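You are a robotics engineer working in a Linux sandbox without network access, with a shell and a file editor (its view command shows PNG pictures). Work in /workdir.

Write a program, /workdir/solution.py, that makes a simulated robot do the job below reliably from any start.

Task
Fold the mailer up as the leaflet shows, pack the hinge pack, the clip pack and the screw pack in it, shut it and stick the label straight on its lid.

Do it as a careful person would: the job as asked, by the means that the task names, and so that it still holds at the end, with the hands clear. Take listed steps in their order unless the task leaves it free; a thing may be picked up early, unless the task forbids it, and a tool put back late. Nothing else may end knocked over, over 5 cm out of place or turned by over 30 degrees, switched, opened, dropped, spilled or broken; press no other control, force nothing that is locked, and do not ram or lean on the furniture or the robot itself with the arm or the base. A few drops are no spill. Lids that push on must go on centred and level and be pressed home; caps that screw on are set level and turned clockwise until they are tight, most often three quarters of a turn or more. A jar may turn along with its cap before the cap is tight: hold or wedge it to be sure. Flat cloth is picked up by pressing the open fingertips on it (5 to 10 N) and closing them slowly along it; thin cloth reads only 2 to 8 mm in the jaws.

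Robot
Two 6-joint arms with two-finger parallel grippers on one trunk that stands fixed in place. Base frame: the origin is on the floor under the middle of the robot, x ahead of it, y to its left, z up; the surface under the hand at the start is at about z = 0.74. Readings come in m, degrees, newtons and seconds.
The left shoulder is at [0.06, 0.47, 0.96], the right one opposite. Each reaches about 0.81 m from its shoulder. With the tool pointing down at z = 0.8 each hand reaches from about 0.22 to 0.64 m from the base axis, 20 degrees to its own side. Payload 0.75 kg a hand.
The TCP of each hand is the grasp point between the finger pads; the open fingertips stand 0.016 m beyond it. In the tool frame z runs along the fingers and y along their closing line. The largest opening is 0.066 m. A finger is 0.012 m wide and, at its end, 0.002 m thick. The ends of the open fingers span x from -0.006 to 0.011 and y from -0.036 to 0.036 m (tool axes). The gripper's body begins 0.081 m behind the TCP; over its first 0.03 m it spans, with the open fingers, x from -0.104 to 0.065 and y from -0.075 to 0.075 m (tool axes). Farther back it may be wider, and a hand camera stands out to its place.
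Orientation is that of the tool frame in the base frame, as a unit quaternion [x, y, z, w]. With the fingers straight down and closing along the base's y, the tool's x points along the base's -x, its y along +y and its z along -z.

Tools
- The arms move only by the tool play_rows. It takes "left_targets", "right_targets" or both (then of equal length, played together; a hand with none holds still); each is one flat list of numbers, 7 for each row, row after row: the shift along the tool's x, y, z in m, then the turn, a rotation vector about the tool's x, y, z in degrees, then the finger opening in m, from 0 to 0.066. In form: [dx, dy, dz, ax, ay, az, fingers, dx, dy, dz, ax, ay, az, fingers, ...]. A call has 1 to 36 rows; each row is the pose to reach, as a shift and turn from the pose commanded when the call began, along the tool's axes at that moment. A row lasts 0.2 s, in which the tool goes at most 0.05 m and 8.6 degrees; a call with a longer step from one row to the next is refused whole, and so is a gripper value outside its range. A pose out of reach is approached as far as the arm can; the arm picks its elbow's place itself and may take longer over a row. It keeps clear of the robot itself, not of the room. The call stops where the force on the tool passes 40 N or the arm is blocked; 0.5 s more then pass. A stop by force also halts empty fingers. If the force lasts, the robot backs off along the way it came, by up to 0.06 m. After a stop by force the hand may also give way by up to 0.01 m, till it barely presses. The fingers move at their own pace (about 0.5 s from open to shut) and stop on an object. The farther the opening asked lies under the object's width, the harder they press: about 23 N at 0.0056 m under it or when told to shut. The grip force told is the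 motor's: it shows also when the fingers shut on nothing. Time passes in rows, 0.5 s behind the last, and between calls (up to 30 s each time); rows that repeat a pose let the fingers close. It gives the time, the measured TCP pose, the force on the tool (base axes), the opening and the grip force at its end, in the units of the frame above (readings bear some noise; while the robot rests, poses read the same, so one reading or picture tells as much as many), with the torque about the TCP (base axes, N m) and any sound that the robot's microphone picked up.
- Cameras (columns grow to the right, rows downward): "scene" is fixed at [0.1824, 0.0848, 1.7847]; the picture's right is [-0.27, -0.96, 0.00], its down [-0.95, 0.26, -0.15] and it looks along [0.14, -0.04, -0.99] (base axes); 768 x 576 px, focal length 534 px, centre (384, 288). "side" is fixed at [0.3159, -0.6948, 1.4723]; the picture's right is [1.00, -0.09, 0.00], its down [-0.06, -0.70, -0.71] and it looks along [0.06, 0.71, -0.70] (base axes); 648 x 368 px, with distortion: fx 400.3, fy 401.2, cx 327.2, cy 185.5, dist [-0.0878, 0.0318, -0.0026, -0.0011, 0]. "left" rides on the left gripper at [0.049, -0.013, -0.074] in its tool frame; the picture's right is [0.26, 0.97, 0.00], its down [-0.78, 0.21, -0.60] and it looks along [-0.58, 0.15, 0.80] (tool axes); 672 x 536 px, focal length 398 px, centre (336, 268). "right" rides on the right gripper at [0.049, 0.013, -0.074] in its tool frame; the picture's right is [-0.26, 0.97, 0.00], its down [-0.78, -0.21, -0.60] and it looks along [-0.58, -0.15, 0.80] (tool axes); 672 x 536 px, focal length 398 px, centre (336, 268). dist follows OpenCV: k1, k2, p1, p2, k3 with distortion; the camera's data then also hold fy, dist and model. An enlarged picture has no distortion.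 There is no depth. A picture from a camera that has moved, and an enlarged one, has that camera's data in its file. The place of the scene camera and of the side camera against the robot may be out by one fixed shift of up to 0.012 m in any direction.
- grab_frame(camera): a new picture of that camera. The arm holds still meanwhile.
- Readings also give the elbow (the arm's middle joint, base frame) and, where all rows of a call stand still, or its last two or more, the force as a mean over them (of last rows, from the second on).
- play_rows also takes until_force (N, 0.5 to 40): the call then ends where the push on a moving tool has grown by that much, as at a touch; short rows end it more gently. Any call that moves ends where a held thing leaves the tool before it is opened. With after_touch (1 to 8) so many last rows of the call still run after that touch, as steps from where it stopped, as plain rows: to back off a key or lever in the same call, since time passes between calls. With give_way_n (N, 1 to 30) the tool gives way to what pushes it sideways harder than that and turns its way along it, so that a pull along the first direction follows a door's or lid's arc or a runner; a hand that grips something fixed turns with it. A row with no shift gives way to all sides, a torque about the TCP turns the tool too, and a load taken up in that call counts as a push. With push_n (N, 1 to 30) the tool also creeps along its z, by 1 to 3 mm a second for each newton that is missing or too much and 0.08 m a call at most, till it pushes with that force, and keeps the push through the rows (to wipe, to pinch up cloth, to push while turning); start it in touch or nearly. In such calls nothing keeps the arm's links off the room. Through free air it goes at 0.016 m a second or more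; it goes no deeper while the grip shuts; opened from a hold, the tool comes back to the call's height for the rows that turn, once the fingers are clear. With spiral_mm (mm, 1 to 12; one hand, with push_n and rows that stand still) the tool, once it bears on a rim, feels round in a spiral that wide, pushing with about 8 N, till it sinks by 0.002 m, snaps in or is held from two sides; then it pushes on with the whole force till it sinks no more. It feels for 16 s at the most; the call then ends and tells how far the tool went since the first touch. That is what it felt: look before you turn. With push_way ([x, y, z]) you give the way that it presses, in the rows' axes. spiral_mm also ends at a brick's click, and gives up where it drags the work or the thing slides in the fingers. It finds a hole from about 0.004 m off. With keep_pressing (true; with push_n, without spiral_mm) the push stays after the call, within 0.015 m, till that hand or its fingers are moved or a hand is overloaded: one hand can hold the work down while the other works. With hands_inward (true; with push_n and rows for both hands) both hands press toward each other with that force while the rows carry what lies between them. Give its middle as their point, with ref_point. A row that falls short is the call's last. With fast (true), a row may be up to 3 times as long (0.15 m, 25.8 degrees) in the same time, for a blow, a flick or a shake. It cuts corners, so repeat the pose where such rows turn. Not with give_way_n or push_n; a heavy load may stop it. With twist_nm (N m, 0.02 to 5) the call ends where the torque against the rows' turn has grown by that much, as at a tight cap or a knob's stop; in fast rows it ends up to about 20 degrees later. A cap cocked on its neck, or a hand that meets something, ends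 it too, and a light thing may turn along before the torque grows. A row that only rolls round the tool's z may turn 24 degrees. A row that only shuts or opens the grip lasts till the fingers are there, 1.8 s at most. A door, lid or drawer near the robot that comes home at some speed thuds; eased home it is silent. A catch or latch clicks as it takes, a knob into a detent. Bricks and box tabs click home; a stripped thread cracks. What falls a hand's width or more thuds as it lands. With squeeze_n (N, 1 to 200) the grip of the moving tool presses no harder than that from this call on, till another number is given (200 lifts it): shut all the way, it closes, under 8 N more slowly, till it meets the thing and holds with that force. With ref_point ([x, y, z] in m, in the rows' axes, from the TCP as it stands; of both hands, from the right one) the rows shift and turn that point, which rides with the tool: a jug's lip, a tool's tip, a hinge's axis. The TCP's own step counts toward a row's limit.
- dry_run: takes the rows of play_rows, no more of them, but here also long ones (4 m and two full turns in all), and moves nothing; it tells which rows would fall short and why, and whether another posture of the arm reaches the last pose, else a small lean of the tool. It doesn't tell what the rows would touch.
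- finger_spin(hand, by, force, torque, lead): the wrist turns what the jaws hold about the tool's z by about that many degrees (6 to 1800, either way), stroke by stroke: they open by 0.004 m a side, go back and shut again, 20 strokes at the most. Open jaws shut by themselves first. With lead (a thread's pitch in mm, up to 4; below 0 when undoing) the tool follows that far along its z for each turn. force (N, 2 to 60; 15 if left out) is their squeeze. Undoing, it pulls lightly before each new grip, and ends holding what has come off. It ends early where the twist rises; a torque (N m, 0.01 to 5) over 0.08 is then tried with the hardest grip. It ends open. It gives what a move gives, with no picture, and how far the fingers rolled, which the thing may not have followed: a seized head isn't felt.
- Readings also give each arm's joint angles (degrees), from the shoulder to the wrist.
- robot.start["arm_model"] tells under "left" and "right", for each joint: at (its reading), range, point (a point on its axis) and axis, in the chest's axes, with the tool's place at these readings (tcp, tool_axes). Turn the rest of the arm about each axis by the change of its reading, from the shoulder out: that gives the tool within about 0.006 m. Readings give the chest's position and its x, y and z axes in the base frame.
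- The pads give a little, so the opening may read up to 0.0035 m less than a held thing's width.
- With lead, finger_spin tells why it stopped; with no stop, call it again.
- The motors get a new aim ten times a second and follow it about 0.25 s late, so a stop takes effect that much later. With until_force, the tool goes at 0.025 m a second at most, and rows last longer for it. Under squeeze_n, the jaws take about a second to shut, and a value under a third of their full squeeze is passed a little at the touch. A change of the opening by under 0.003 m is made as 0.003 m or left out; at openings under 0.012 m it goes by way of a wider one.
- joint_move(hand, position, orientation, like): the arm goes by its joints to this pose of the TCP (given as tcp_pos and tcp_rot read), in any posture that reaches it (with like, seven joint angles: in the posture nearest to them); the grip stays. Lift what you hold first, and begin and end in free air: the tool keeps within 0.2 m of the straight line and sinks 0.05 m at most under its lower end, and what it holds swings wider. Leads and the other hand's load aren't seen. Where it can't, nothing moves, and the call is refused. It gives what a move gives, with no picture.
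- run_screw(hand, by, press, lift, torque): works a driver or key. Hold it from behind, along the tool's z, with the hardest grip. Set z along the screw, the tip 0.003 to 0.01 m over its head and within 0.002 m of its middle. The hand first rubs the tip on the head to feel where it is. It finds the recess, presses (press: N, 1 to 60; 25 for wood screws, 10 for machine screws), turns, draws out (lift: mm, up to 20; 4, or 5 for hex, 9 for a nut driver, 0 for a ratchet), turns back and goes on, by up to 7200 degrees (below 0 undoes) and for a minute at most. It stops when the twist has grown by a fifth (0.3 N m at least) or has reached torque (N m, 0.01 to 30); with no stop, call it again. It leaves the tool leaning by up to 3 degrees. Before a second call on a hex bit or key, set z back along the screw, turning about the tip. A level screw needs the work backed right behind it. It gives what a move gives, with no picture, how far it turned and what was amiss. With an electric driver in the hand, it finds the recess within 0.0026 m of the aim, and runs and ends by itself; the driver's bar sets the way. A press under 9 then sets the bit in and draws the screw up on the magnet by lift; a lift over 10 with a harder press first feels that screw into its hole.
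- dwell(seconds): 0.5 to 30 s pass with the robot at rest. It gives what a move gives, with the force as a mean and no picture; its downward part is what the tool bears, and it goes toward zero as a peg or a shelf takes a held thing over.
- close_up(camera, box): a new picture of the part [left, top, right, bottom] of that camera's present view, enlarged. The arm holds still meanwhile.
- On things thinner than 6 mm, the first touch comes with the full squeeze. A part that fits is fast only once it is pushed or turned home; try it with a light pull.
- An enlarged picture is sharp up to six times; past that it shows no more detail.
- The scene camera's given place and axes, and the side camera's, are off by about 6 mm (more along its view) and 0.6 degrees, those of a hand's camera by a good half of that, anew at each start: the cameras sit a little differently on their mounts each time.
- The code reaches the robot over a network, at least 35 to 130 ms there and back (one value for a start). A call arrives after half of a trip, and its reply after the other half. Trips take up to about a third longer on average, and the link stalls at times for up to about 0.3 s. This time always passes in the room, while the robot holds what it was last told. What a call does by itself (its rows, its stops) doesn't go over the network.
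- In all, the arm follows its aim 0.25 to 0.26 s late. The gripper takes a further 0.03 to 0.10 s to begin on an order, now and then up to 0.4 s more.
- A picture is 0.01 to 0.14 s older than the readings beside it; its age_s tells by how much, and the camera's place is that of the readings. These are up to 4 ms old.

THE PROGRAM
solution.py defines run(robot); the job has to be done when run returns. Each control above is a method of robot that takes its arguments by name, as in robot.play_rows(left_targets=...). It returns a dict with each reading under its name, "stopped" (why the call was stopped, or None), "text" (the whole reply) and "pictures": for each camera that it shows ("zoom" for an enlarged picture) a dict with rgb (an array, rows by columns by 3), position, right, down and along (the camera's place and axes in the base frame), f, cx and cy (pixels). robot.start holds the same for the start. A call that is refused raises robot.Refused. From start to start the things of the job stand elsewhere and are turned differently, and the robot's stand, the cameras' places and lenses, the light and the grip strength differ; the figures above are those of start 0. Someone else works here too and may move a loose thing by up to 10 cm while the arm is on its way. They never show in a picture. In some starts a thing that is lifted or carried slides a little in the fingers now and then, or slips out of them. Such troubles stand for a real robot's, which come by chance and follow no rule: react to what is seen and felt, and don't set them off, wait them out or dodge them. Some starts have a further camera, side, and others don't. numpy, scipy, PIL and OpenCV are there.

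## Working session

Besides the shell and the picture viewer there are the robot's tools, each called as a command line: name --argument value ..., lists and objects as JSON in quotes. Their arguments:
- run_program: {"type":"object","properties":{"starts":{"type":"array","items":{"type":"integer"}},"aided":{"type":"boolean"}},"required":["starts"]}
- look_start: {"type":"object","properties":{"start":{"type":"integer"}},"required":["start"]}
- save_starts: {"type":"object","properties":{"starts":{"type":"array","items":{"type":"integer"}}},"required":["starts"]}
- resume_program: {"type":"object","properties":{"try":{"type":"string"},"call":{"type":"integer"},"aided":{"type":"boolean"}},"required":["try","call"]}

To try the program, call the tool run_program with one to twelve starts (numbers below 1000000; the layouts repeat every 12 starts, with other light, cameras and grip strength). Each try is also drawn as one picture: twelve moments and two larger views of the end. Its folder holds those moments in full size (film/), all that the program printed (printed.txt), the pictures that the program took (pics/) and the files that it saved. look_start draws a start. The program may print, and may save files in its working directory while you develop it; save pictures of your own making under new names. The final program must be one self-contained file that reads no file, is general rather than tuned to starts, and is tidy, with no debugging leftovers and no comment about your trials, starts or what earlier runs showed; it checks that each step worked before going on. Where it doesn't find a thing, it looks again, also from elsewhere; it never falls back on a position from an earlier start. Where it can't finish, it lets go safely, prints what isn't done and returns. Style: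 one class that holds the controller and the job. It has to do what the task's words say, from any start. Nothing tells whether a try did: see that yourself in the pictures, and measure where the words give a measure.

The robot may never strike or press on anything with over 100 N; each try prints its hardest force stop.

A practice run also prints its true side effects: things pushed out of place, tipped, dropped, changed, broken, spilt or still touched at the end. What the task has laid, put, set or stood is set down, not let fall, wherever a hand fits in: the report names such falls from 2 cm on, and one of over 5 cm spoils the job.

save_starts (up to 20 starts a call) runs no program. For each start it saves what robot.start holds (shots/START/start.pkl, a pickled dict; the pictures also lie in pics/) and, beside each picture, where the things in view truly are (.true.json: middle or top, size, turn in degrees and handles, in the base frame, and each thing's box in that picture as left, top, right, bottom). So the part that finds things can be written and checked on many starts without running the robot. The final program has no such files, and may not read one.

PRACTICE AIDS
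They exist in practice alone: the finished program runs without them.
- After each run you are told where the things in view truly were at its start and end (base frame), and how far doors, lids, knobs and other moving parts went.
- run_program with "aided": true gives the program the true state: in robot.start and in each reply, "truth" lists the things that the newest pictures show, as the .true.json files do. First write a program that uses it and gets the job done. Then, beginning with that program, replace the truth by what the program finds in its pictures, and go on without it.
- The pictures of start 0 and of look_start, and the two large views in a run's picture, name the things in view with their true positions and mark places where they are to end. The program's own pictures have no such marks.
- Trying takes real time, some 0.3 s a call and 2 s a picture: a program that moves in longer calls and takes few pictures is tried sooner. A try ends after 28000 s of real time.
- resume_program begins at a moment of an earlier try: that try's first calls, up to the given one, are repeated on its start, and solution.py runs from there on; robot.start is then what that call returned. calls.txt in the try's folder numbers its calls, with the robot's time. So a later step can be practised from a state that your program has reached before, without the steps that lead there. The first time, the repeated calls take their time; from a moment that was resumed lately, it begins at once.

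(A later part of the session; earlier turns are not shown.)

```bash
cd /workdir; ls; ls src dev; wc -l src/*; cat src/a_head.py
```

```text
__pycache__
b.sh
dev
lr.sh
mk.sh
pics
runs
shots
solution.py
src
start0
tmp
dev:
base.py
cal11.py
calan.py
calan2.py
calx.py
chk1.py
chk2.py
ctl.py
design_survey.py
dry.py
e1.py
e10.py
e11.py
e12.py
e13.py
e2.py
e3.py
e4.py
e5.py
e6.py
e7.py
e8.py
e9.py
fing.py
fr.py
geo.py
kin.py
kp.py
mont.py
off.py
old_swivel.py
vis.py

src:
a_head.py
b_ctl.py
c_cal.py
d_place.py
dev.py
e_fold.py
  258 src/a_head.py
  170 src/b_ctl.py
  200 src/c_cal.py
   86 src/d_place.py
   75 src/dev.py
   40 src/e_fold.py
  829 total
"""Fold a roll-end mailer, pack three packs in it, shut it and label it."""
from itertools import product

import cv2
import numpy as np
from scipy.ndimage import map_coordinates
from scipy.optimize import least_squares
from scipy.spatial import cKDTree
from scipy.spatial.transform import Rotation

A = np.array
HANDS = ("left", "right")
SIDE = {"left": -1, "right": 1}     # the end of the mailer (sign of its x) that a hand serves
OTHER = {"left": "right", "right": "left"}

# Lengths are in mm and angles in degrees. The mailer's frame has its origin on the table
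# under the middle of the floor, x along the long side and y towards the lid.
TABLE = 740.0
TIP = A([1.5, 0, 16])               # middle of the finger ends, in the tool frame
JOINT_MIN = A([-175, -104, 2, -175, -105, -175.0])
JOINT_MAX = A([175, 70, 178, 175, 126, 175.0])
STIFFNESS = A([43, 265, 227, 10.4, 37, 10.4])   # N m per radian
# How far out an arm may be: its joint zeros, its shoulder, the seat of its fingers and its camera's mount.
ARM_SPREAD = A([1, 0.7, 0.7, 3, 3, 4, 5, 5, 3, 2.5, 2.5, 2.5, 0.4, 0.4, 0.1, 4, 4, 4, 1, 1, 1])
# A finger: half its width and its thickness at the end, and the slopes of its four faces.
FINGER = (4.92, 2.02, 0.09, 0.425, 0.35, 0.2)
# A hand as boxes, from its fingertips: fingers, rail, the two cameras, body.
HAND_BOXES = [((-8, -12, -30), (8, 12, 0)), ((-30, -36, -95), (20, 36, -40)), ((-35, -76, -125), (20, 76, -97)),
              ((30, -24, -112), (64, 24, -82)), ((-115, -22, -160), (-40, 22, -100)), ((-38, -32, -250), (38, 32, -125))]
HAND = np.vstack([np.stack(np.meshgrid(*(np.linspace(a, b, 2 + (b - a) // 20) for a, b in zip(*box))), -1).reshape(-1, 3)
                  for box in HAND_BOXES])
# Azimuth, pitch, roll and place of the right hand for calibration; the left hand mirrors them.
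SURVEY = [(230, 80, 0, 160, 140, 70), (200, 50, 0, -40, 100, 110), (110, 60, -120, 180, -20, 150),
          (160, 80, 30, 160, -60, 80), (160, 40, 150, 220, -20, 150), (220, 40, 150, 140, 20, 150),
          (140, 50, 120, -80, 160, 110), (110, 50, 0, 40, 20, 110)]
UP = A([0, 0, 1.0])
HOME = A([338, -15.0])              # where the middle of the mailer's floor is brought


def turn(axis, angle):
    c, s = np.cos(np.radians(angle)), np.sin(np.radians(angle))
    return A({"x": [[1, 0, 0], [0, c, -s], [0, s, c]], "y": [[c, 0, s], [0, 1, 0], [-s, 0, c]],
              "z": [[c, -s, 0], [s, c, 0], [0, 0, 1]]}[axis])


def rotation(vector):
    return Rotation.from_rotvec(vector, degrees=True).as_matrix()


def rotvec(matrix):
    return Rotation.from_matrix(matrix).as_rotvec(degrees=True)


def norm(v):
    return np.linalg.norm(v, axis=-1)


def wrap(angle, period=360):
    return (angle + period / 2) % period - period / 2


def chain(hand, q):
    """Joint axes, joint points, fingertip place and tool axes for six joint angles."""
    m = SIDE[hand]
    shoulder = A([60, -470.0 * m, 960])
    r0 = turn("z", m * q[0])
    r1 = r0 @ turn("y", q[1])
    r2 = r1 @ turn("y", q[2])
    r3 = r2 @ turn("z", m * q[3])
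    tool = r3 @ turn("y", q[4]) @ turn("z", m * q[5])
    elbow = shoulder + r1 @ A([60, 0, 300.0])
    wrist = elbow + 300 * r2[:, 2]
    axes = A([[0, 0, m], r0[:, 1], r0[:, 1], m * r2[:, 2], r3[:, 1], m * tool[:, 2]])
    return axes, A([shoulder, shoulder, elbow, wrist, wrist, wrist]), wrist + tool @ (TIP + [0, 0, 200]), tool


def forward(hand, q):
    return chain(hand, q)[2:]


def inverse(hand, place, tool, near):
    """The joint angles nearest to `near` that put the fingertips there, or None."""
    m = SIDE[hand]
    w = place - tool @ (TIP + [0, 0, 200]) - [60, -470.0 * m, 960]
    upper, out = np.hypot(60, 300), np.hypot(w[0], w[1])
    c = (w @ w - upper ** 2 - 300 ** 2) / (600 * upper)
    if abs(c) > 1:
        return None
    bend, kink = np.arccos(c), np.arctan2(60, 300)
    lean = np.arctan2(out, w[2]) - np.arctan2(300 * np.sin(bend), upper + 300 * np.cos(bend))
    q0, q1, q2 = np.degrees([np.arctan2(w[1], w[0]), lean - kink, bend + kink])
    r = (turn("z", q0) @ turn("y", q1 + q2)).T @ tool
    found = []
    for s in (1, -1):
        q3, q4, q5 = np.degrees([np.arctan2(s * r[1, 2], s * r[0, 2]), s * np.arccos(np.clip(r[2, 2], -1, 1)),
                                 np.arctan2(s * r[2, 1], -s * r[2, 0])])
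        q = A([m * q0, q1, q2, m * q3, q4, m * q5])
        if (q >= JOINT_MIN).all() and (q <= JOINT_MAX).all():
            found.append(q)
    return min(found, key=lambda q: abs(q - near).sum(), default=None)


def yielding(hand, q, force):
    """Per joint: how far it yields to gravity and to the tool's push, and its friction band."""
    axes, points, tip, tool = chain(hand, q)
    shoulder, elbow, wrist = points[1:4]
    masses = [(1, 0.8, shoulder + 0.7 * (elbow - shoulder)), (2, 0.55, elbow + 0.6 * (wrist - elbow)),
              (4, 0.15, wrist + 45 * tool[:, 2]), (5, 0.59, wrist + tool @ A([-27, 0, 111]))]
    load = np.zeros(6)
    for last, mass, centre in masses:
        load[:last + 1] += (axes * np.cross(centre - points, [0, 0, -0.00981 * mass])).sum(1)[:last + 1]
    push = (axes * np.cross(tip - points, force / 1000)).sum(1)
    sag = A([0, 0.175, 0.183, 0.35, 0.22, 0]) * load
    band = A([0.27, 0.155, 0.122, 0.17, 0.17, 0.29]) + A([0, 0.091, 0.112, 0, 0, 0]) * abs(load)
    return sag - np.degrees(push / STIFFNESS), band


def pointing(azimuth, pitch, roll=0):
    """Tool axes that point at that azimuth and so far below level; at roll 0 the jaws close level."""
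    return turn("z", azimuth) @ turn("y", 90 + pitch) @ turn("z", roll)


def hands_gap(one, other):
    """How far apart two hands stay in these poses."""
    return cKDTree(one[0] + HAND @ one[1].T).query(other[0] + HAND @ other[1].T)[0].min()


def posed(hand, place, azimuth, pitch, roll=0):
    """A place and tool axes given for the right hand, mirrored if it is the left one."""
    m = SIDE[hand]
    return A(place, float) * [m, 1, 1], pointing(90 + m * (azimuth - 90), pitch, m * roll)


# The die-cut blank: half its outline, and the slots in its floor.
HALF = [(0, -98), (6, -99.5), (10, -104), (11.5, -109), (95.5, -109), (95.5, -107.3), (119.5, -105.5),
        (145, -91.5), (145, -60.5), (140.5, -56.5), (98, -56.5), (98, -54), (104, -55.3), (153.3, -55.3),
        (153.3, -51.8), (160.5, -51.5), (212.7, -48.5), (212.7, -39), (215.7, -36.5), (215.7, -20),
        (212.7, -17.5), (212.7, 17.5), (215.7, 20), (215.7, 36.5), (212.7, 39), (212.7, 48.5), (160.5, 51.5),
        (153.3, 51.8), (153.3, 55.3), (104, 55.3), (98, 54), (98, 56.5), (140.5, 56.5), (145, 60.5), (145, 91.5),
        (119.5, 105.5), (95.5, 107.3), (95.5, 109), (87.5, 109), (87.5, 111), (99, 114), (108, 120.5),
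        (116.5, 130), (126, 143), (132.7, 155), (132.7, 190.5), (87.5, 206), (87.5, 213), (82, 213), (82, 238),
        (80.5, 246), (75.5, 253.5), (68.5, 258.5), (60, 260.5), (0, 260.5)]
OUTLINE = A(HALF + [(-x, y) for x, y in HALF[-2:0:-1]])
SLOTS = [A([(x - 2.2, y - 11), (x - 2.2, y + 11), (x + 2.2, y + 11), (x + 2.2, y - 11)])
         for x in (-91.3, 91.3) for y in (-28, 28)]


# The panels of the right half: parent, a point of the crease, the way outward from it, and the outline.
SHAPES = {
    "floor": (None, (0, 0), (0, 0), [(98, -54), (98, 54)]),
    "front": ("floor", (0, -54), (0, -1), [(0, -98), (6, -99.5), (11.5, -109), (95.5, -109), (95.5, -54)]),
    "back": ("floor", (0, 54), (0, 1), [(95.5, 54), (95.5, 109)]),
    "lid": ("back", (0, 109), (0, 1), [(87.5, 109), (87.5, 213)]),
    "tuck": ("lid", (0, 213), (0, 1), [(82, 213), (82, 238), (80.5, 246), (75.5, 253.5), (68.5, 258.5), (60, 260.5)]),
    "front ear": ("front", (95.5, 0), (1, 0), [(95.5, -107.3), (119.5, -105.5), (145, -91.5), (145, -60.5),
                                               (140.5, -56.5), (95.5, -56.5)]),
    "back ear": ("back", (95.5, 0), (1, 0), [(95.5, 56.5), (140.5, 56.5), (145, 60.5), (145, 91.5), (119.5, 105.5),
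                                             (95.5, 107.3)]),
    "wing": ("lid", (87.5, 0), (1, 0), [(87.5, 111), (99, 114), (108, 120.5), (116.5, 130), (126, 143), (132.7, 155),
                                        (132.7, 190.5), (87.5, 206)]),
    "outer": ("floor", (98, 0), (1, 0), [(98, -55), (153.3, -55.3), (153.3, 55.3), (98, 55)]),
    "top": ("outer", (153.3, 0), (1, 0), [(153.3, -51.8), (160.3, -51.5), (160.3, 51.5), (153.3, 51.8)]),
    "inner": ("top", (160.3, 0), (1, 0), [(160.3, -51.5), (212.7, -48.5), (212.7, 48.5), (160.3, 51.5)]),
}


def panels(folds):
    """Axes, shift and flat outline of each panel for these crease angles; side panels go by (name, side)."""
    found = {}
    for name, (parent, point, outward, outline) in SHAPES.items():
        for side in ((-1, 1) if outward[0] else (0,)):
            key, flip = ((name, side), [side, 1]) if side else (name, [1, 1])
            shape = A(outline) * flip if side else np.vstack([outline, A(outline)[::-1] * [-1, 1]])
            axes, shift = found.get(parent, found.get((parent, side), (np.eye(3), np.zeros(3))))[:2]
            hinge = np.r_[A(point) * flip, 1.5]
            fold = rotation(folds.get(key, 0) * np.cross(np.r_[A(outward) * flip, 0], [0, 0, 1]))
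            found[key] = (axes @ fold, shift + axes @ (hinge - fold @ hinge), shape)
    return found


def spot(folds, panel, x, y, z=1.5):
    """Where a point of the flat blank comes to lie."""
    axes, shift, _ = panels(folds)[panel]
    return axes @ [x, y, z] + shift


def blank_edges():
    """Points on the blank's plain edges, their outward normals, and which of them belong to slots."""
    points, normals, slot = [], [], []
    for k, polygon in enumerate([OUTLINE] + SLOTS):
        for a, b in zip(polygon, np.roll(polygon, -1, 0)):
            length, (x, y) = norm(b - a), abs(a + b) / 2
            if length < 8 or x > 214 or (97 < x < 146 and 53 < y < 58):
                continue
            t = (b - a) / length
            for u in np.linspace(2, length - 2, max(2, int(length / 4))):
                points.append([*(a + t * u), 3])
                normals.append([t[1], -t[0], 0])
                slot.append(k > 0)
    return A(points), A(normals), A(slot)


EDGE, EDGE_OUT, EDGE_SLOT = blank_edges()


class View:
    """A picture with its pinhole camera: axes (right, down, along as columns) and place."""

    def __init__(self, picture):
        self.rgb = picture["rgb"]
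        self.f, self.centre = picture["f"], A([picture["cx"], picture["cy"]])
        u, _, v = np.linalg.svd(np.c_[picture["right"], picture["down"], picture["along"]])
        self.axes, self.place = u @ v, 1000 * A(picture["position"], float)
        self.soft = cv2.GaussianBlur(self.rgb.astype(np.float32), (0, 0), 0.7)

    def pixel(self, points):
        q = (points - self.place) @ self.axes
        return self.centre + self.f * q[..., :2] / np.maximum(q[..., 2:], 1.0)

    def point(self, pixels, height):
        """Where the rays through these pixels meet a level plane."""
        ray = np.concatenate([(pixels - self.centre) / self.f, np.ones_like(pixels[..., :1])], -1) @ self.axes.T
        return self.place + ray * (height - self.place[2]) / ray[..., 2:]

    def holds(self, pixels, margin=4):
        return ((pixels > margin) & (pixels < A(self.rgb.shape[1::-1]) - margin)).all(-1)

    def edges(self, image, points, along, outward, reach, hidden=None):
        """Seeks the sharpest fall of `image` across each edge point, within `reach` pixels.

        Gives the pixels found, the edge normals in the picture and the size of the fall."""
        at = self.pixel(points)
        t = self.pixel(points + along) - at
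        n = np.c_[t[:, 1], -t[:, 0]] / (norm(t)[:, None] + 1e-9)
        n *= np.sign(((self.pixel(points + outward) - at) * n).sum(1))[:, None]
        steps = np.arange(-reach - 2, reach + 2.01, 0.5)
        where = (at[:, None] + n[:, None] * steps[:, None] - 0.5).transpose(2, 0, 1)[::-1]
        value = map_coordinates(image, where, order=1, mode="nearest")
        fall, steps = value[:, :-4] - value[:, 4:], steps[2:-2]
        if hidden is not None:
            fall *= map_coordinates(hidden, where, order=0, mode="nearest")[:, 2:-2] == 0
        j = np.argmax(fall[:, 1:-1] * (1 - 0.3 * (steps[1:-1] / (reach + 1)) ** 2), 1) + 1
        before, peak, after = (fall[np.arange(len(j)), j + k] for k in (-1, 0, 1))
        shift = steps[j] + 0.5 * np.clip((before - after) / (2 * (before - 2 * peak + after) - 1e-9), -1, 1)
        return at + n * shift[:, None], n, peak * (self.holds(at) & (abs(shift) < reach))


class Trouble(Exception):
    """A step could not be done."""



def on_panel(folds, panel, point, azimuth, pitch, roll):
    """A pose that is given against a panel of the flat blank, carried along with that panel."""
    axes, shift, _ = panels(folds)[panel]
    return axes @ A(point, float) + shift, axes @ pointing(azimuth, pitch, roll)
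```

```bash
cd /workdir; cat src/b_ctl.py
```

```text
class Job:
    # ------------------------------------------------------------------ the arms
    def __init__(self, robot):
        self.robot, self.now = robot, robot.start
        self.table = TABLE
        self.origin, self.yaw = A([350, 0, TABLE]), -90.0       # the mailer's frame
        self.zero = {h: np.zeros(6) for h in HANDS}             # true less read joint angles
        self.mount = {h: np.zeros(6) for h in HANDS}            # true less told place of a hand camera
        self.scene_fix = np.zeros(6)
        self.shift = {h: np.zeros(3) for h in HANDS}            # true less told place of a shoulder
        self.wrist = {h: np.zeros(6) for h in HANDS}            # true less told seat of the fingers
        self.grip = {h: 66.0 for h in HANDS}
        self.sent, self.goal, self.way, self.trim, self.push = {}, {}, {}, {}, {}
        self.adrift = set()                                     # hands whose command is not exactly known
        for h in HANDS:
            self.rest(h)
        self.scene = View(robot.start["pictures"]["scene"])

    def call(self, name, **arguments):
        reply = getattr(self.robot, name)(**arguments)
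        if "left_tcp_pos" in reply:
            self.now = reply
        return reply

    def reading(self, h):
        tool = Rotation.from_quat(self.now[h + "_tcp_rot"]).as_matrix()
        return 1000 * A(self.now[h + "_tcp_pos"]) + tool @ TIP, tool

    def joints(self, h):
        """The joint angles as read, refined by the finer reading of the tool's pose."""
        coarse = np.delete(A(self.now[h + "_joint angles"], float), 2)
        fine = inverse(h, *self.reading(h), coarse)
        return fine if fine is not None and abs(fine - coarse).max() < 1 else coarse

    def opening(self, h):
        return 1000 * self.now[h + "_opening"]

    def rest(self, h):
        """Takes the arm's present pose as its command, as the robot does after a stop."""
        self.sent[h], self.goal[h] = self.reading(h), self.joints(h)
        self.way[h], self.trim[h], self.push[h] = np.zeros(6), np.zeros(6), np.zeros(3)
        self.adrift.add(h)

    def anchor(self, h):
        """Rows are relative; in free air, this gives the hand the command that it is thought to have."""
        place, tool = self.sent[h]
        self.call("joint_move", hand=h, position=((place - tool @ TIP) / 1000).tolist(),
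                  orientation=Rotation.from_matrix(tool).as_quat().tolist(), like=np.insert(self.goal[h], 2, 0).tolist())
        self.adrift.discard(h)

    def world(self, place):
        return self.origin + A(place, float) @ turn("z", self.yaw).T

    def local(self, place):
        return (A(place, float) - self.origin) @ turn("z", self.yaw)

    def true_pose(self, h, q):
        place, tool = forward(h, q + self.zero[h])
        return place + self.shift[h] + tool @ self.wrist[h][:3], tool @ rotation(self.wrist[h][3:])

    def pose_at(self, h, q):
        place, tool = self.true_pose(h, q)
        return self.local(place), turn("z", -self.yaw) @ tool

    def pose(self, h):
        """Where the fingertips truly are, in the mailer's frame."""
        return self.pose_at(h, self.joints(h))

    def aim(self, h):
        return self.pose_at(h, self.goal[h])

    def lag(self, h):
        return self.pose(h)[0] - self.aim(h)[0]

    def solve(self, h, place, tool, near=(40, 30, 90, 0, 60, 0)):
        tool = turn("z", self.yaw) @ tool @ rotation(-self.wrist[h][3:])
        q = inverse(h, self.world(place) - self.shift[h] - tool @ self.wrist[h][:3], tool, A(near) + self.zero[h])
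        return None if q is None else q - self.zero[h]

    def easy(self, h, place, tool):
        """Whether a pose lies well within reach, with the wrist bent enough to be steered."""
        q = self.solve(h, place, tool)
        return q is not None and q[2] > 34 and abs(q[4]) > 24

    def path(self, h, stops, step=30, swing=6.5):
        """Rows (joints, opening, push) through stops of (place, tool axes, opening, push); None keeps one."""
        q, rows = self.goal[h], []
        last = [*self.aim(h), self.grip[h], self.push[h]]
        for stop in stops:
            stop = list(stop) + [None] * 4
            new = [a if b is None else A(b, float) for a, b in zip(last, stop)]
            spin = rotvec(last[1].T @ new[1])
            n = int(np.ceil(max(1, norm(new[0] - last[0]) / step, norm(spin) / swing, norm(new[3] - last[3]) / 4) - 1e-3))
            for u in np.arange(1, n + 1) / n:
                place = last[0] + u * (new[0] - last[0])
                q = self.solve(h, place, last[1] @ rotation(u * spin), q)
                if q is None:
                    raise Trouble(f"the {h} hand cannot reach {np.round(self.world(place))}")
                rows.append((q, float(new[2]), last[3] + u * (new[3] - last[3])))
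            last = new
        return rows

    def sweep(self, h, place, tool, grip=None):
        """Rows that take the arm by its joints to a pose, for moves through free air."""
        q0, q1 = self.goal[h], self.solve(h, place, tool)
        if q1 is None:
            raise Trouble(f"the {h} hand cannot reach {np.round(self.world(place))}")
        u = np.linspace(0, 1, 21)
        places, tools = zip(*(forward(h, q0 + k * (q1 - q0)) for k in u))
        pace = max(norm(np.diff(places, axis=0)).max() / 75,
                   max(norm(rotvec(a.T @ b)) for a, b in zip(tools, tools[1:])) / 18)
        n = int(np.ceil(20 * pace)) + 1
        u = np.r_[0.5, np.arange(1.5, n - 1), n - 1] / (n - 1) if n > 1 else [1]
        return [(q0 + k * (q1 - q0), self.grip[h] if grip is None else grip, np.zeros(3)) for k in u]

    def play(self, plans, ways=None, **options):
        """Plays rows for one hand or both, with each joint's sag and friction made up for."""
        count = max(map(len, plans.values()))
        for first in range(0, count, 36):
            targets = {}
            for h, plan in plans.items():
                origin, axes = self.sent[h]
                origin, targets[h + "_targets"] = origin - axes @ TIP, []
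                for k in range(first, min(first + 36, count)):
                    q, self.grip[h], self.push[h] = plan[min(k, len(plan) - 1)]
                    self.way[h] = ways[h] if ways else np.clip(self.way[h] + (q - self.goal[h]) / 0.1, -1, 1)
                    self.goal[h] = q
                    sag, band = yielding(h, q, turn("z", self.yaw) @ self.push[h])
                    place, tool = self.sent[h] = forward(h, q - sag + band * self.way[h] + self.trim[h])
                    shift = (place - tool @ TIP - origin) @ axes / 1000
                    targets[h + "_targets"] += [*map(float, shift), *map(float, rotvec(axes.T @ tool)),
                                                float(np.clip(self.grip[h] / 1000, 0, 0.066))]
            reply = self.call("play_rows", **targets, **options)
            if reply["stopped"] or "out of reach" in reply["text"] or max(norm(self.lag(h)) for h in plans) > 35:
                for h in HANDS if reply["stopped"] else plans:
                    self.rest(h)
                return False
        return True

    def go(self, h, *stops, step=30, swing=6.5, **options):
        return self.play({h: self.path(h, stops, step, swing)}, **options)

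    def fly(self, **poses):
        """Takes hands through free air to (place, tool axes[, opening])."""
        for h in poses:
            self.trim[h] = np.zeros(6)
        if not self.play({h: self.sweep(h, *pose) for h, pose in poses.items()}, fast=True):
            raise Trouble("a hand met something on its way")
        for h in self.adrift & set(poses):
            self.anchor(h)

    def settle(self, *hands, within=0.8, tries=4):
        """Trims the command of hands in free air till they stand where they should."""
        for _ in range(tries):
            plans, ways = {}, {}
            for h in (h for h in hands if norm(self.lag(h)) > within):
                error = self.goal[h] - self.joints(h)
                error *= abs(error) > [0.04, 0.04, 0.05, 0.1, 0.1, 0.3]
                back = (error != 0) & (error * self.way[h] <= 0)
                self.trim[h] = self.trim[h] + np.clip(np.where(back, 0.5, 1) * error, -1, 1)
                plans[h], ways[h] = [(self.goal[h], self.grip[h], self.push[h])], np.where(back, np.sign(error), self.way[h])
            if not plans:
                break
            self.play(plans, ways)

    def park(self, *hands):
        """Takes hands up and aside, out of the scene camera's way."""
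        self.fly(**{h: (self.local([300, -400 * SIDE[h], self.table + 230]),
                        pointing(55 * SIDE[h] - self.yaw, 75)) for h in hands})
```

```bash
cd /workdir; cat src/d_place.py src/e_fold.py src/dev.py; cat dev/e13.py; cat dev/geo.py; cat b.sh lr.sh
```

```text
    # ------------------------------------------------------------------ placing the blank
    def press(self, force=14, **poses):
        """Comes down on (place, tool axes[, opening]) and keeps pressing there."""
        self.fly(**{h: (p[0] + [0, 0, 30], p[1], p[2] if len(p) > 2 else 0) for h, p in poses.items()})
        self.play({h: self.path(h, [(p[0] + [0, 0, 8],)], 13) for h, p in poses.items()})
        self.settle(*poses)
        self.play({h: self.path(h, [(p[0],), (None, None, None, [0, 0, -force])]) for h, p in poses.items()})
        for _ in range(5):
            sunk = {h: self.lag(h)[2] for h in poses if self.lag(h)[2] < -2.5}
            if not sunk:
                return
            self.play({h: self.path(h, [(self.aim(h)[0] + [0, 0, depth],)]) for h, depth in sunk.items()})
        raise Trouble("a hand finds nothing to press on")

    def release(self, *hands, up=30):
        """Takes the push off and lifts the hands."""
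        self.play({h: self.path(h, [(None, None, None, [0, 0, 0]), (self.aim(h)[0] + [0, 0, up],)], 15) for h in hands})

    def fingertip_for(self, h, track):
        """The steepest tool axes with which a hand can follow these places over the table, or None."""
        if self.world(track)[:, 0].min() < 270:
            return None
        tools = (pointing(55 * SIDE[h] - self.yaw, pitch, 30 * SIDE[h]) for pitch in (85, 72, 60))
        return next((tool for tool in tools if all(self.easy(h, place, tool) for place in track)), None)

    def plan_drag(self):
        """Tracks and tool axes for two fingertips that drag the flat blank a stretch towards its home."""
        middle, rest = A([0, 62, 0.0]), wrap(-90 - self.yaw)
        spots = A([(x, y, 3) for x in range(-200, 201, 20) for y in range(-90, 241, 20)
                   if cv2.pointPolygonTest(OUTLINE.astype(np.float32), (x, y), True) > 16])
        for most, farthest in ((65, 150), (45, 150), (30, 100), (15, 80), (0, 50)):
            angle = np.clip(rest, -most, most)
            goal = [*HOME, 0] + turn("z", -90) @ middle - [55 * min(1, abs(rest - angle) / 20), 0, -self.table]
            shift = self.local(goal) - middle
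            shift *= min(1, farthest / (norm(shift) + 1e-6))
            tracks = np.stack([middle + u * shift + (spots - middle) @ turn("z", u * angle).T for u in np.linspace(0, 1, 5)], 1)
            options = [[(track, tool) for track in tracks for tool in [self.fingertip_for(h, track)] if tool is not None]
                       for h in HANDS]
            pairs = sorted(product(*options), key=lambda pair: (
                abs(norm(pair[0][0][0] - pair[1][0][0]) - 240) + 0.5 * norm(pair[0][0][0] + pair[1][0][0] - 2 * middle)
                + 400 * (pair[0][1][2, 2] + pair[1][1][2, 2])))
            for (left, left_tool), (right, right_tool) in pairs:
                if (self.world(left) - self.world(right))[:, 1].min() > 110 and all(
                        hands_gap((a, left_tool), (b, right_tool)) > 35 for a, b in zip(left, right)):
                    return {"left": (left, left_tool), "right": (right, right_tool)}
        raise Trouble("the blank is out of reach")

    def drag(self, tracks, force=12):
        """Presses fingertips on the card and slides it along their tracks."""
        self.press(force, **{h: (track[0], tool) for h, (track, tool) in tracks.items()})
        count = int(max(norm(np.diff(track, axis=0)).max() for track, _ in tracks.values()) / 10) + 1
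        plans = {}
        for h, (track, _) in tracks.items():
            track = track - track[0] + self.aim(h)[0]
            places = np.vstack([np.linspace(a, b, count + 1)[1:] for a, b in zip(track, track[1:])])
            ways = np.repeat(np.diff(track, axis=0), count, 0)
            pushes = 0.3 * force * ways / (norm(ways)[:, None] + 2) - [0, 0, force]
            plans[h] = self.path(h, [(place, None, None, push) for place, push in zip(places, pushes)])
        self.play(plans)
        self.release(*tracks)

    def at_home(self):
        return norm(self.origin[:2] - HOME) < 9 and abs(wrap(self.yaw + 90)) < 3

    def get_ready(self):
        """Calibrates hands and cameras on the flat blank and brings it before the robot, lid away."""
        self.park(*HANDS)
        self.find_blank()
        for _ in range(5):
            before, at_home = self.world(OUTLINE @ np.eye(2, 3)), self.at_home()
            views = self.survey()
            view = self.find_blank()
            if norm(self.world(OUTLINE @ np.eye(2, 3)) - before).max() > 3:
                continue
            good = self.calibrate(views)
            self.fix_scene(view)
            if good and at_home:
                return
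            for _ in range(10):
                if self.at_home():
                    break
                self.drag(self.plan_drag())
                self.park(*HANDS)
                self.find_blank()
        raise Trouble("the blank could not be placed and measured")
    # ------------------------------------------------------------------ folding
    def crank(self, h, edge, tool, radius, angle):
        """Lifts a flat flap by its edge: the lower pad is pushed against it and takes it along on its arc."""
        across = tool[:, 1] * np.sign(tool[2, 1])
        edge, inward = A([*edge, 0]) + 33 * across, across * [1, 1, 0] / norm(across[:2])
        for force in (3, 3, 4, 4, 5):
            self.fly(**{h: (edge - 8 * inward + 30 * UP, tool, 66)})
            self.go(h, (edge - 8 * inward + 6 * UP,), step=13)
            self.settle(h)
            self.go(h, (edge - 7 * inward, None, None, -UP), step=3)
            self.go(h, *[(edge - 7 * (1 - u) * inward, None, None, u * force * inward - UP) for u in (0.25, 0.5, 0.75, 1)])
            self.go(h, (None, None, None, force * inward))
            met = self.lag(h) @ inward
            for height in (2, 5, 10, radius * np.sin(np.radians(angle))):
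                arc = [edge + (met + radius - np.sqrt(radius ** 2 - z ** 2)) * inward + z * UP
                       for z in np.arange(height, self.aim(h)[0][2] - edge[2], -2.5)[::-1]]
                held = met < 9 and self.go(h, *[(place,) for place in arc]) and self.lag(h) @ inward < 8
                if not held:
                    break
            self.go(h, (None, None, None, 0 * UP), (self.aim(h)[0] - 18 * inward + (0 if held else 15) * UP,))
            print('crank',force,round(met,1),height,held)
            if held:
                return
        raise Trouble("a flap could not be lifted")

    def resistance(self, h):
        """The force at the fingertips that would account for the arm's lag."""
        axes, points, tip, _ = chain(h, self.goal[h])
        levers = np.cross(axes, tip - points) @ turn("z", self.yaw)
        return np.linalg.solve(levers.T / STIFFNESS @ levers / 1000, self.lag(h))

    def work(self, h, stops, most=12, gain=0.7, step=12):
        """Follows stops one by one, pushing harder where the hand is held back."""
        for stop in stops:
            if not self.go(h, (*stop, *[None] * (3 - len(stop)), self.push[h] if stop is stops[0] else push), step=step):
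                return False
            push = self.push[h] - gain * self.resistance(h)
            push *= min(1, most / (norm(push) + 1e-6))
        return True


import pickle, os, time, traceback
np.set_printoptions(precision=2, suppress=True, linewidth=200)
def print(*a):
    with open('log.txt', 'a') as f: f.write(' '.join(map(str, a)) + '\n')
def _enc(o):
    if isinstance(o,View): return {'__view__':{k:v for k,v in vars(o).items() if k!='soft'}}
    if isinstance(o,dict): return {k:_enc(v) for k,v in o.items()}
    if isinstance(o,(list,tuple)): return type(o)(_enc(v) for v in o)
    return o
def _dec(o):
    if isinstance(o,dict):
        if '__view__' in o:
            v=View.__new__(View); v.__dict__.update(o['__view__']); v.soft=cv2.GaussianBlur(v.rgb.astype(np.float32),(0,0),0.7); return v
        return {k:_dec(v) for k,v in o.items()}
    if isinstance(o,(list,tuple)): return type(o)(_dec(v) for v in o)
    return o
def dump(o,p): pickle.dump(_enc(o),open(p,'wb'))
def undump(p): return _dec(pickle.load(open(p,'rb')))
AB={'left':'L','right':'R','front':'f','back':'b','outer':'o','inner':'i','wall':'w','top':'t','ear':'e'}
class Dev(Job):
    def __init__(s, robot, load=None):
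        s.T={}; s.n=0; s.k=0; s.t0=time.time()
        if load:
            s.__dict__.update(undump(load)); s.robot=robot; s.k=0; s.t0=time.time()
        else:
            super().__init__(robot); s.cams=dict(robot.start['pictures'])
            for t in robot.start.get('truth') or []: s.T[t['name']]=dict(t,t=0)
    def call(s,name,**a):
        r=super().call(name,**a); s.n+=1
        for t in r.get('truth') or []: s.T[t['name']]=dict(t,t=s.now['t'])
        if r.get('stopped'): print('STOP',s.n,r['stopped'])
        for l in r.get('text','').split('\n'):
            if name not in ('grab_frame','close_up') and l.strip() and not l.startswith(('t:','left_','right_','left joints','right joints','chest','truth','stops so far','stopped in')): print('TEXT',s.n,s.now['t'],l[:200])
        return r
    def play(s,plans,*a,**k):
        ok=super().play(plans,*a,**k)
        if ok:
            with open('wrench.pk','ab') as f:
                for h in plans: pickle.dump((h,inverse(h,*s.sent[h],s.goal[h]),s.joints(h),s.now[h+'_wrist_force'],s.now[h+'_wrist_torque']),f)
        if not ok: print('PLAY FAILED',s.n,list(plans))
        for h,p in plans.items():
            Q=A([r[0] for r in p])
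            if abs(Q[:,4]).min()<18 and not k.get('fast'): print('near singular',s.n,h,Q[abs(Q[:,4]).argmin()].round())
        return ok
    def check(s,name):
        d={k:v for k,v in s.__dict__.items() if k!='robot'}; dump(d,f'ck_{name}.pkl'); print(f'== checkpoint {name} call {s.n} t={s.now["t"]}')
    def show(s,tag,*hs):
        for h in hs:
            p,R=s.pose(h); a,Ra=s.aim(h)
            print(f"{tag} t={s.now['t']} {h[0]} p={np.round(p,1)} err={np.round(p-a,1)} rot={np.round(rotvec(R@Ra.T),1)} op={s.opening(h):.1f}")
    def snap(s,name,cams=('scene',),at=(0,30,30),size=420):
        s.k+=1
        for c in cams:
            if c in HANDS: p=s.call('grab_frame',camera=c)['pictures'][c]
            else:
                C=View(s.cams[c]); P=s.world(at); u,v=C.pixel(P); hh,ww=C.rgb.shape[:2]
                w=min(size*C.f/norm(P-C.place)/2,ww/2,hh/2*4/3); h=w*.75; u=np.clip(u,w,ww-w); v=np.clip(v,h,hh-h)
                p=s.call('close_up',camera=c,box=[int(u-w),int(v-h),int(u+w),int(v+h)])['pictures']['zoom']
            cv2.imwrite(f's{s.k:02d}_{name}_{c}.png',p['rgb'][:,:,::-1])
        s.state(name)
    def state(s,tag=''):
        o=[]
        for n,t in sorted(s.T.items()):
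            if 'now' in t and t['t']>=s.now['t']-.01 and abs(t['now'])>.5: o.append(''.join(AB.get(w,w) for w in n.split()[1:])+f"={t['now']:.0f}")
        m=s.T.get('mailer')
        if m: print('  ##',tag,'box',np.round(s.local(A(m['centre'])*1000)),round(wrap(m['yaw']-s.yaw)),'tilt',m['tilt'],'' if m['t']>=s.now['t']-.01 else '(old)',' '.join(o))
def run(robot):
    try: main(robot)
    except Exception: print(traceback.format_exc())
def lower(place,tool,g):
    y=tool[:,1]*np.sign(tool[2,1]); return A(place,float)+y*(g/2+2)
def _ang(s,tag=''):
    s.call('grab_frame',camera='scene'); s.state(tag)
Dev.ang=_ang
PAGE=A([(0,124,182,1.5,0,40,0),(20,123,180,2,24,25,0),(38,122,178,4,42,9,0),(48,118,172,3,43,2,1),(54,92,140,0,41,-2,1.5),(66,80,115,0,37,-7,1.5),(80,78,102,0,35,-10,0.5),(97,78,100,0,33,-10,0)],float)
def page(th,my=.4):
    x,y,z,al,s,fr=[np.interp(th,PAGE[:,0],c) for c in PAGE.T[1:]]
    f={'back':th}; ax=panels(f)['back'][0]
    F=191*my*min(th/15,max(1,.46*th/15))/(y-54)
    P,R=on_panel(f,'back',(x,y,z),180+al,s,90)
    inner=R[:,1]*np.sign(R[:,1]@ax[:,2])
    return P+33*inner,R,66,F*ax[:,2]+fr*R[:,2]*(my>0)
def main(robot):
    j=Dev(robot,load='/workdir/runs/024_start0/ck_cal.pkl'); W=('wing',1)
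    j.press(20,left=(A([-60,180,3.]),pointing(20,74,20)))
    j.crank('right',(132.7,180),pointing(180,82,90),45,35); j.ang('cranked')
    j.release('left'); j.press(22,left=(A([-10,-15,6.]),pointing(90,55,0),66)); j.show('hold','left')
    P,R,_,F=page(0)
    j.go('right',(P+[20,0,6],R),step=15); j.settle('right'); j.show('pre','right')
    j.go('right',(P+[16,0,0],),(P,R,None,[-.7,0,0]),step=4); j.show('under','right'); j.ang()
    j.check('under')
    last=0
    for th in (10,20,30,38,48,54,66,80,90,97):
        j.go('right',*[page(t) for t in np.linspace(last,th,4)[1:]],step=8); last=th
        j.show(f'{th}','right'); j.ang()
        if th in (48,97): j.snap('up',('scene','side'),at=(20,40,60),size=480)
    j.check('t95')
    j.go('right',*[page(t,0) for t in (90,80,70,60,54)],step=8); j.ang('back')
exec(open('/workdir/dev/off.py').read())
HAND_HULL=HAND
from functools import lru_cache
def boxpts(x,y,z,d=7):
    g=[np.linspace(a,b,max(2,int(abs(b-a)/d)+1)) for a,b in (x,y,z)]
    P=np.stack(np.meshgrid(*g,indexing='ij'),-1); m=np.ones(P.shape[:3],bool); m[1:-1,1:-1,1:-1]=False
    return P[m]
BODY={'rail':boxpts((-35,20),(-76,76),(-97,-125)),'cam':boxpts((30,64),(-24,24),(-82,-112)),'d405':np.vstack([boxpts((-104,-60),(-22,22),(-97,-150)),boxpts((-115,-30),(-22,22),(-125,-160))]),
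      'body':boxpts((-38,38),(-32,32),(-125,-250),10)}
@lru_cache(None)
def cloud(op):
    c=Job.finger_points(op,np.r_[0,1.5,3:90:3]); c[...,1]=c[...,1].clip(-op/2-36,op/2+36); c[...,0]=c[...,0].clip(-32,20)
    P=[];L=[]
    for k,nm in ((0,'f-'),(1,'f+')):
        for u in (0,.25,.5,.75,1):
            for v in (0,.25,.5,.75,1):
                if u in (0,1) or v in (0,1):
                    p=(c[:,k,0,0]*(1-u)+c[:,k,1,0]*u)*(1-v)+(c[:,k,0,1]*(1-u)+c[:,k,1,1]*u)*v
                    P.append(p); L+=[f'{nm}{-z:.0f}' for z in p[:,2]]
    for n,p in BODY.items(): P.append(p); L+=[n]*len(p)
    return np.vstack(P),A(L)
def polydist(p,poly):
    a=poly; b=np.roll(poly,-1,0); d=b-a; ok=norm(d)>1e-6; a,d,b=a[ok],d[ok],b[ok]
    r=p[:,None]-a; t=((r*d).sum(-1)/(d*d).sum(-1)).clip(0,1); dist=norm(r-t[...,None]*d).min(1)
    cross=((a[:,1]>p[:,None,1])!=(b[:,1]>p[:,None,1]))&(p[:,None,0]<a[:,0]+d[:,0]*(p[:,None,1]-a[:,1])/(d[:,1]+1e-12))
    return np.where(cross.sum(1)%2==1,0,dist)
def nm(k): return k if isinstance(k,str) else k[0].replace(' ear','E')+'LR'[k[1]>0]
def clear(j,h,place,tool,op,folds,skip=6,other=None,lim=14):
    """clearances below lim; finger points within skip of the tip ignored"""
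    P,L=cloud(round(op)); keep=-P[:,2]>=skip; L=L[keep]; P=P[keep]@tool.T+place; out={}
    def note(n,d):
        i=d.argmin()
        if d[i]<lim: out[n]=(round(float(d[i]),1),str(L[i]))
    for k,(ax,sh,poly) in panels(folds).items():
        q=(P-sh)@ax; near=abs(q[:,2]-1.5)<lim+2
        if ax[2,2]>.9999 and abs(sh[2])<.01: continue
        d=np.full(len(P),99.)
        if near.any(): d[near]=np.hypot(polydist(q[near,:2],poly),q[near,2]-1.5)-1.5
        note(nm(k),d)
    note('table',P[:,2]+np.where(np.char.startswith(L,'f'),lim-1,-3))
    W=j.world(P)
    note('stand',np.hypot((W[:,0]-180).clip(0),(W[:,2]-833).clip(0)))
    note('leaflet',(615+(W[:,2]-740)*.45-W[:,0])*.9+(abs(W[:,1])-260).clip(0))
    note('feeder',np.hypot((W[:,1]+290).clip(0),(W[:,2]-818).clip(0)))
    if other is not None:
        Q=cloud(round(other[2]))[0]@other[1].T+other[0]; note('hand',cKDTree(Q).query(P)[0]-15)
    q=j.solve(h,A(place,float),tool)
    if q is None: out['REACH']=(-99,'')
    else:
        m=np.minimum(q-JOINT_MIN,JOINT_MAX-q); m[2]=q[2]-22; 
        if m.min()<8: out['joint']=(round(float(m.min()),1),int(m.argmin()))
        if abs(q[4])<15: out['sing']=(round(abs(q[4])),'')
    return out,q
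def draw(j,hands,folds,eye=(300,-500,400),at=(0,20,50),f=900,size=(520,420)):
    eye=A(eye,float); z=A(at)-eye; z/=norm(z); x=np.cross(z,[0,1e-3,1]); x/=norm(x); R=np.c_[x,np.cross(z,x),z]
    pr=lambda P:(lambda q:(q[:,:2]/q[:,2:]*f+A(size)/2,q[:,2]))((P-eye)@R)
    im=np.full((size[1],size[0],3),235,np.uint8); items=[]
    for k,(ax,sh,poly) in panels(folds).items():
        u,d=pr(np.c_[poly,np.full(len(poly),1.5)]@ax.T+sh); s=.6+.4*abs(ax[:,2]@[.3,-.5,.8])
        items.append((d.mean()+(1e3 if ax[2,2]>.999 else 0),u,(110*s,170*s,220*s)))
    for place,tool,op in hands:
        P,L=cloud(round(op)); G=A([l[:2] for l in L])
        for g in set(G):
            u,d=pr(P[G==g]@tool.T+place); items.append((d.mean(),cv2.convexHull(u.astype(np.float32))[:,0],(90,90,90) if g[0]=='f' else (170,150,150)))
    for d,u,c in sorted(items,key=lambda t:-t[0]):
        u=np.round(u).astype(np.int32); o=im.copy(); cv2.fillPoly(o,[u],c); im=cv2.addWeighted(o,.8,im,.2,0); cv2.polylines(im,[u],True,(0,0,0),1,cv2.LINE_AA)
    return im
def sheet(ims,cols=3,path='/workdir/tmp/a.png'):
    ims=ims+[ims[0]*0]*(-len(ims)%cols); cv2.imwrite(path,np.vstack([np.hstack(ims[i:i+cols]) for i in range(0,len(ims),cols)]))
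J=Job(NoRobot(0)); J.origin=A([335,-20,740.]); J.yaw=-90.
#!/bin/bash
cd /workdir; cat src/[a-y]_*.py src/dev.py $1 > solution.py; python3 -m py_compile solution.py; date +%T
#!/bin/bash
# last run: print, and montage of snaps.  usage: lr.sh cols width [glob]
cd /workdir; D=$(ls -d runs/* | sort -V | tail -1); date +%T; echo $D
cat $D/log.txt 2>/dev/null | tail -${N:-70}
if [ -n "$1" ]; then python3 dev/mont.py tmp/a.png $1 $2 $(cd $D; ls ${3:-s[0-9]*.png} | sed "s#^#$D/#"); fi
```

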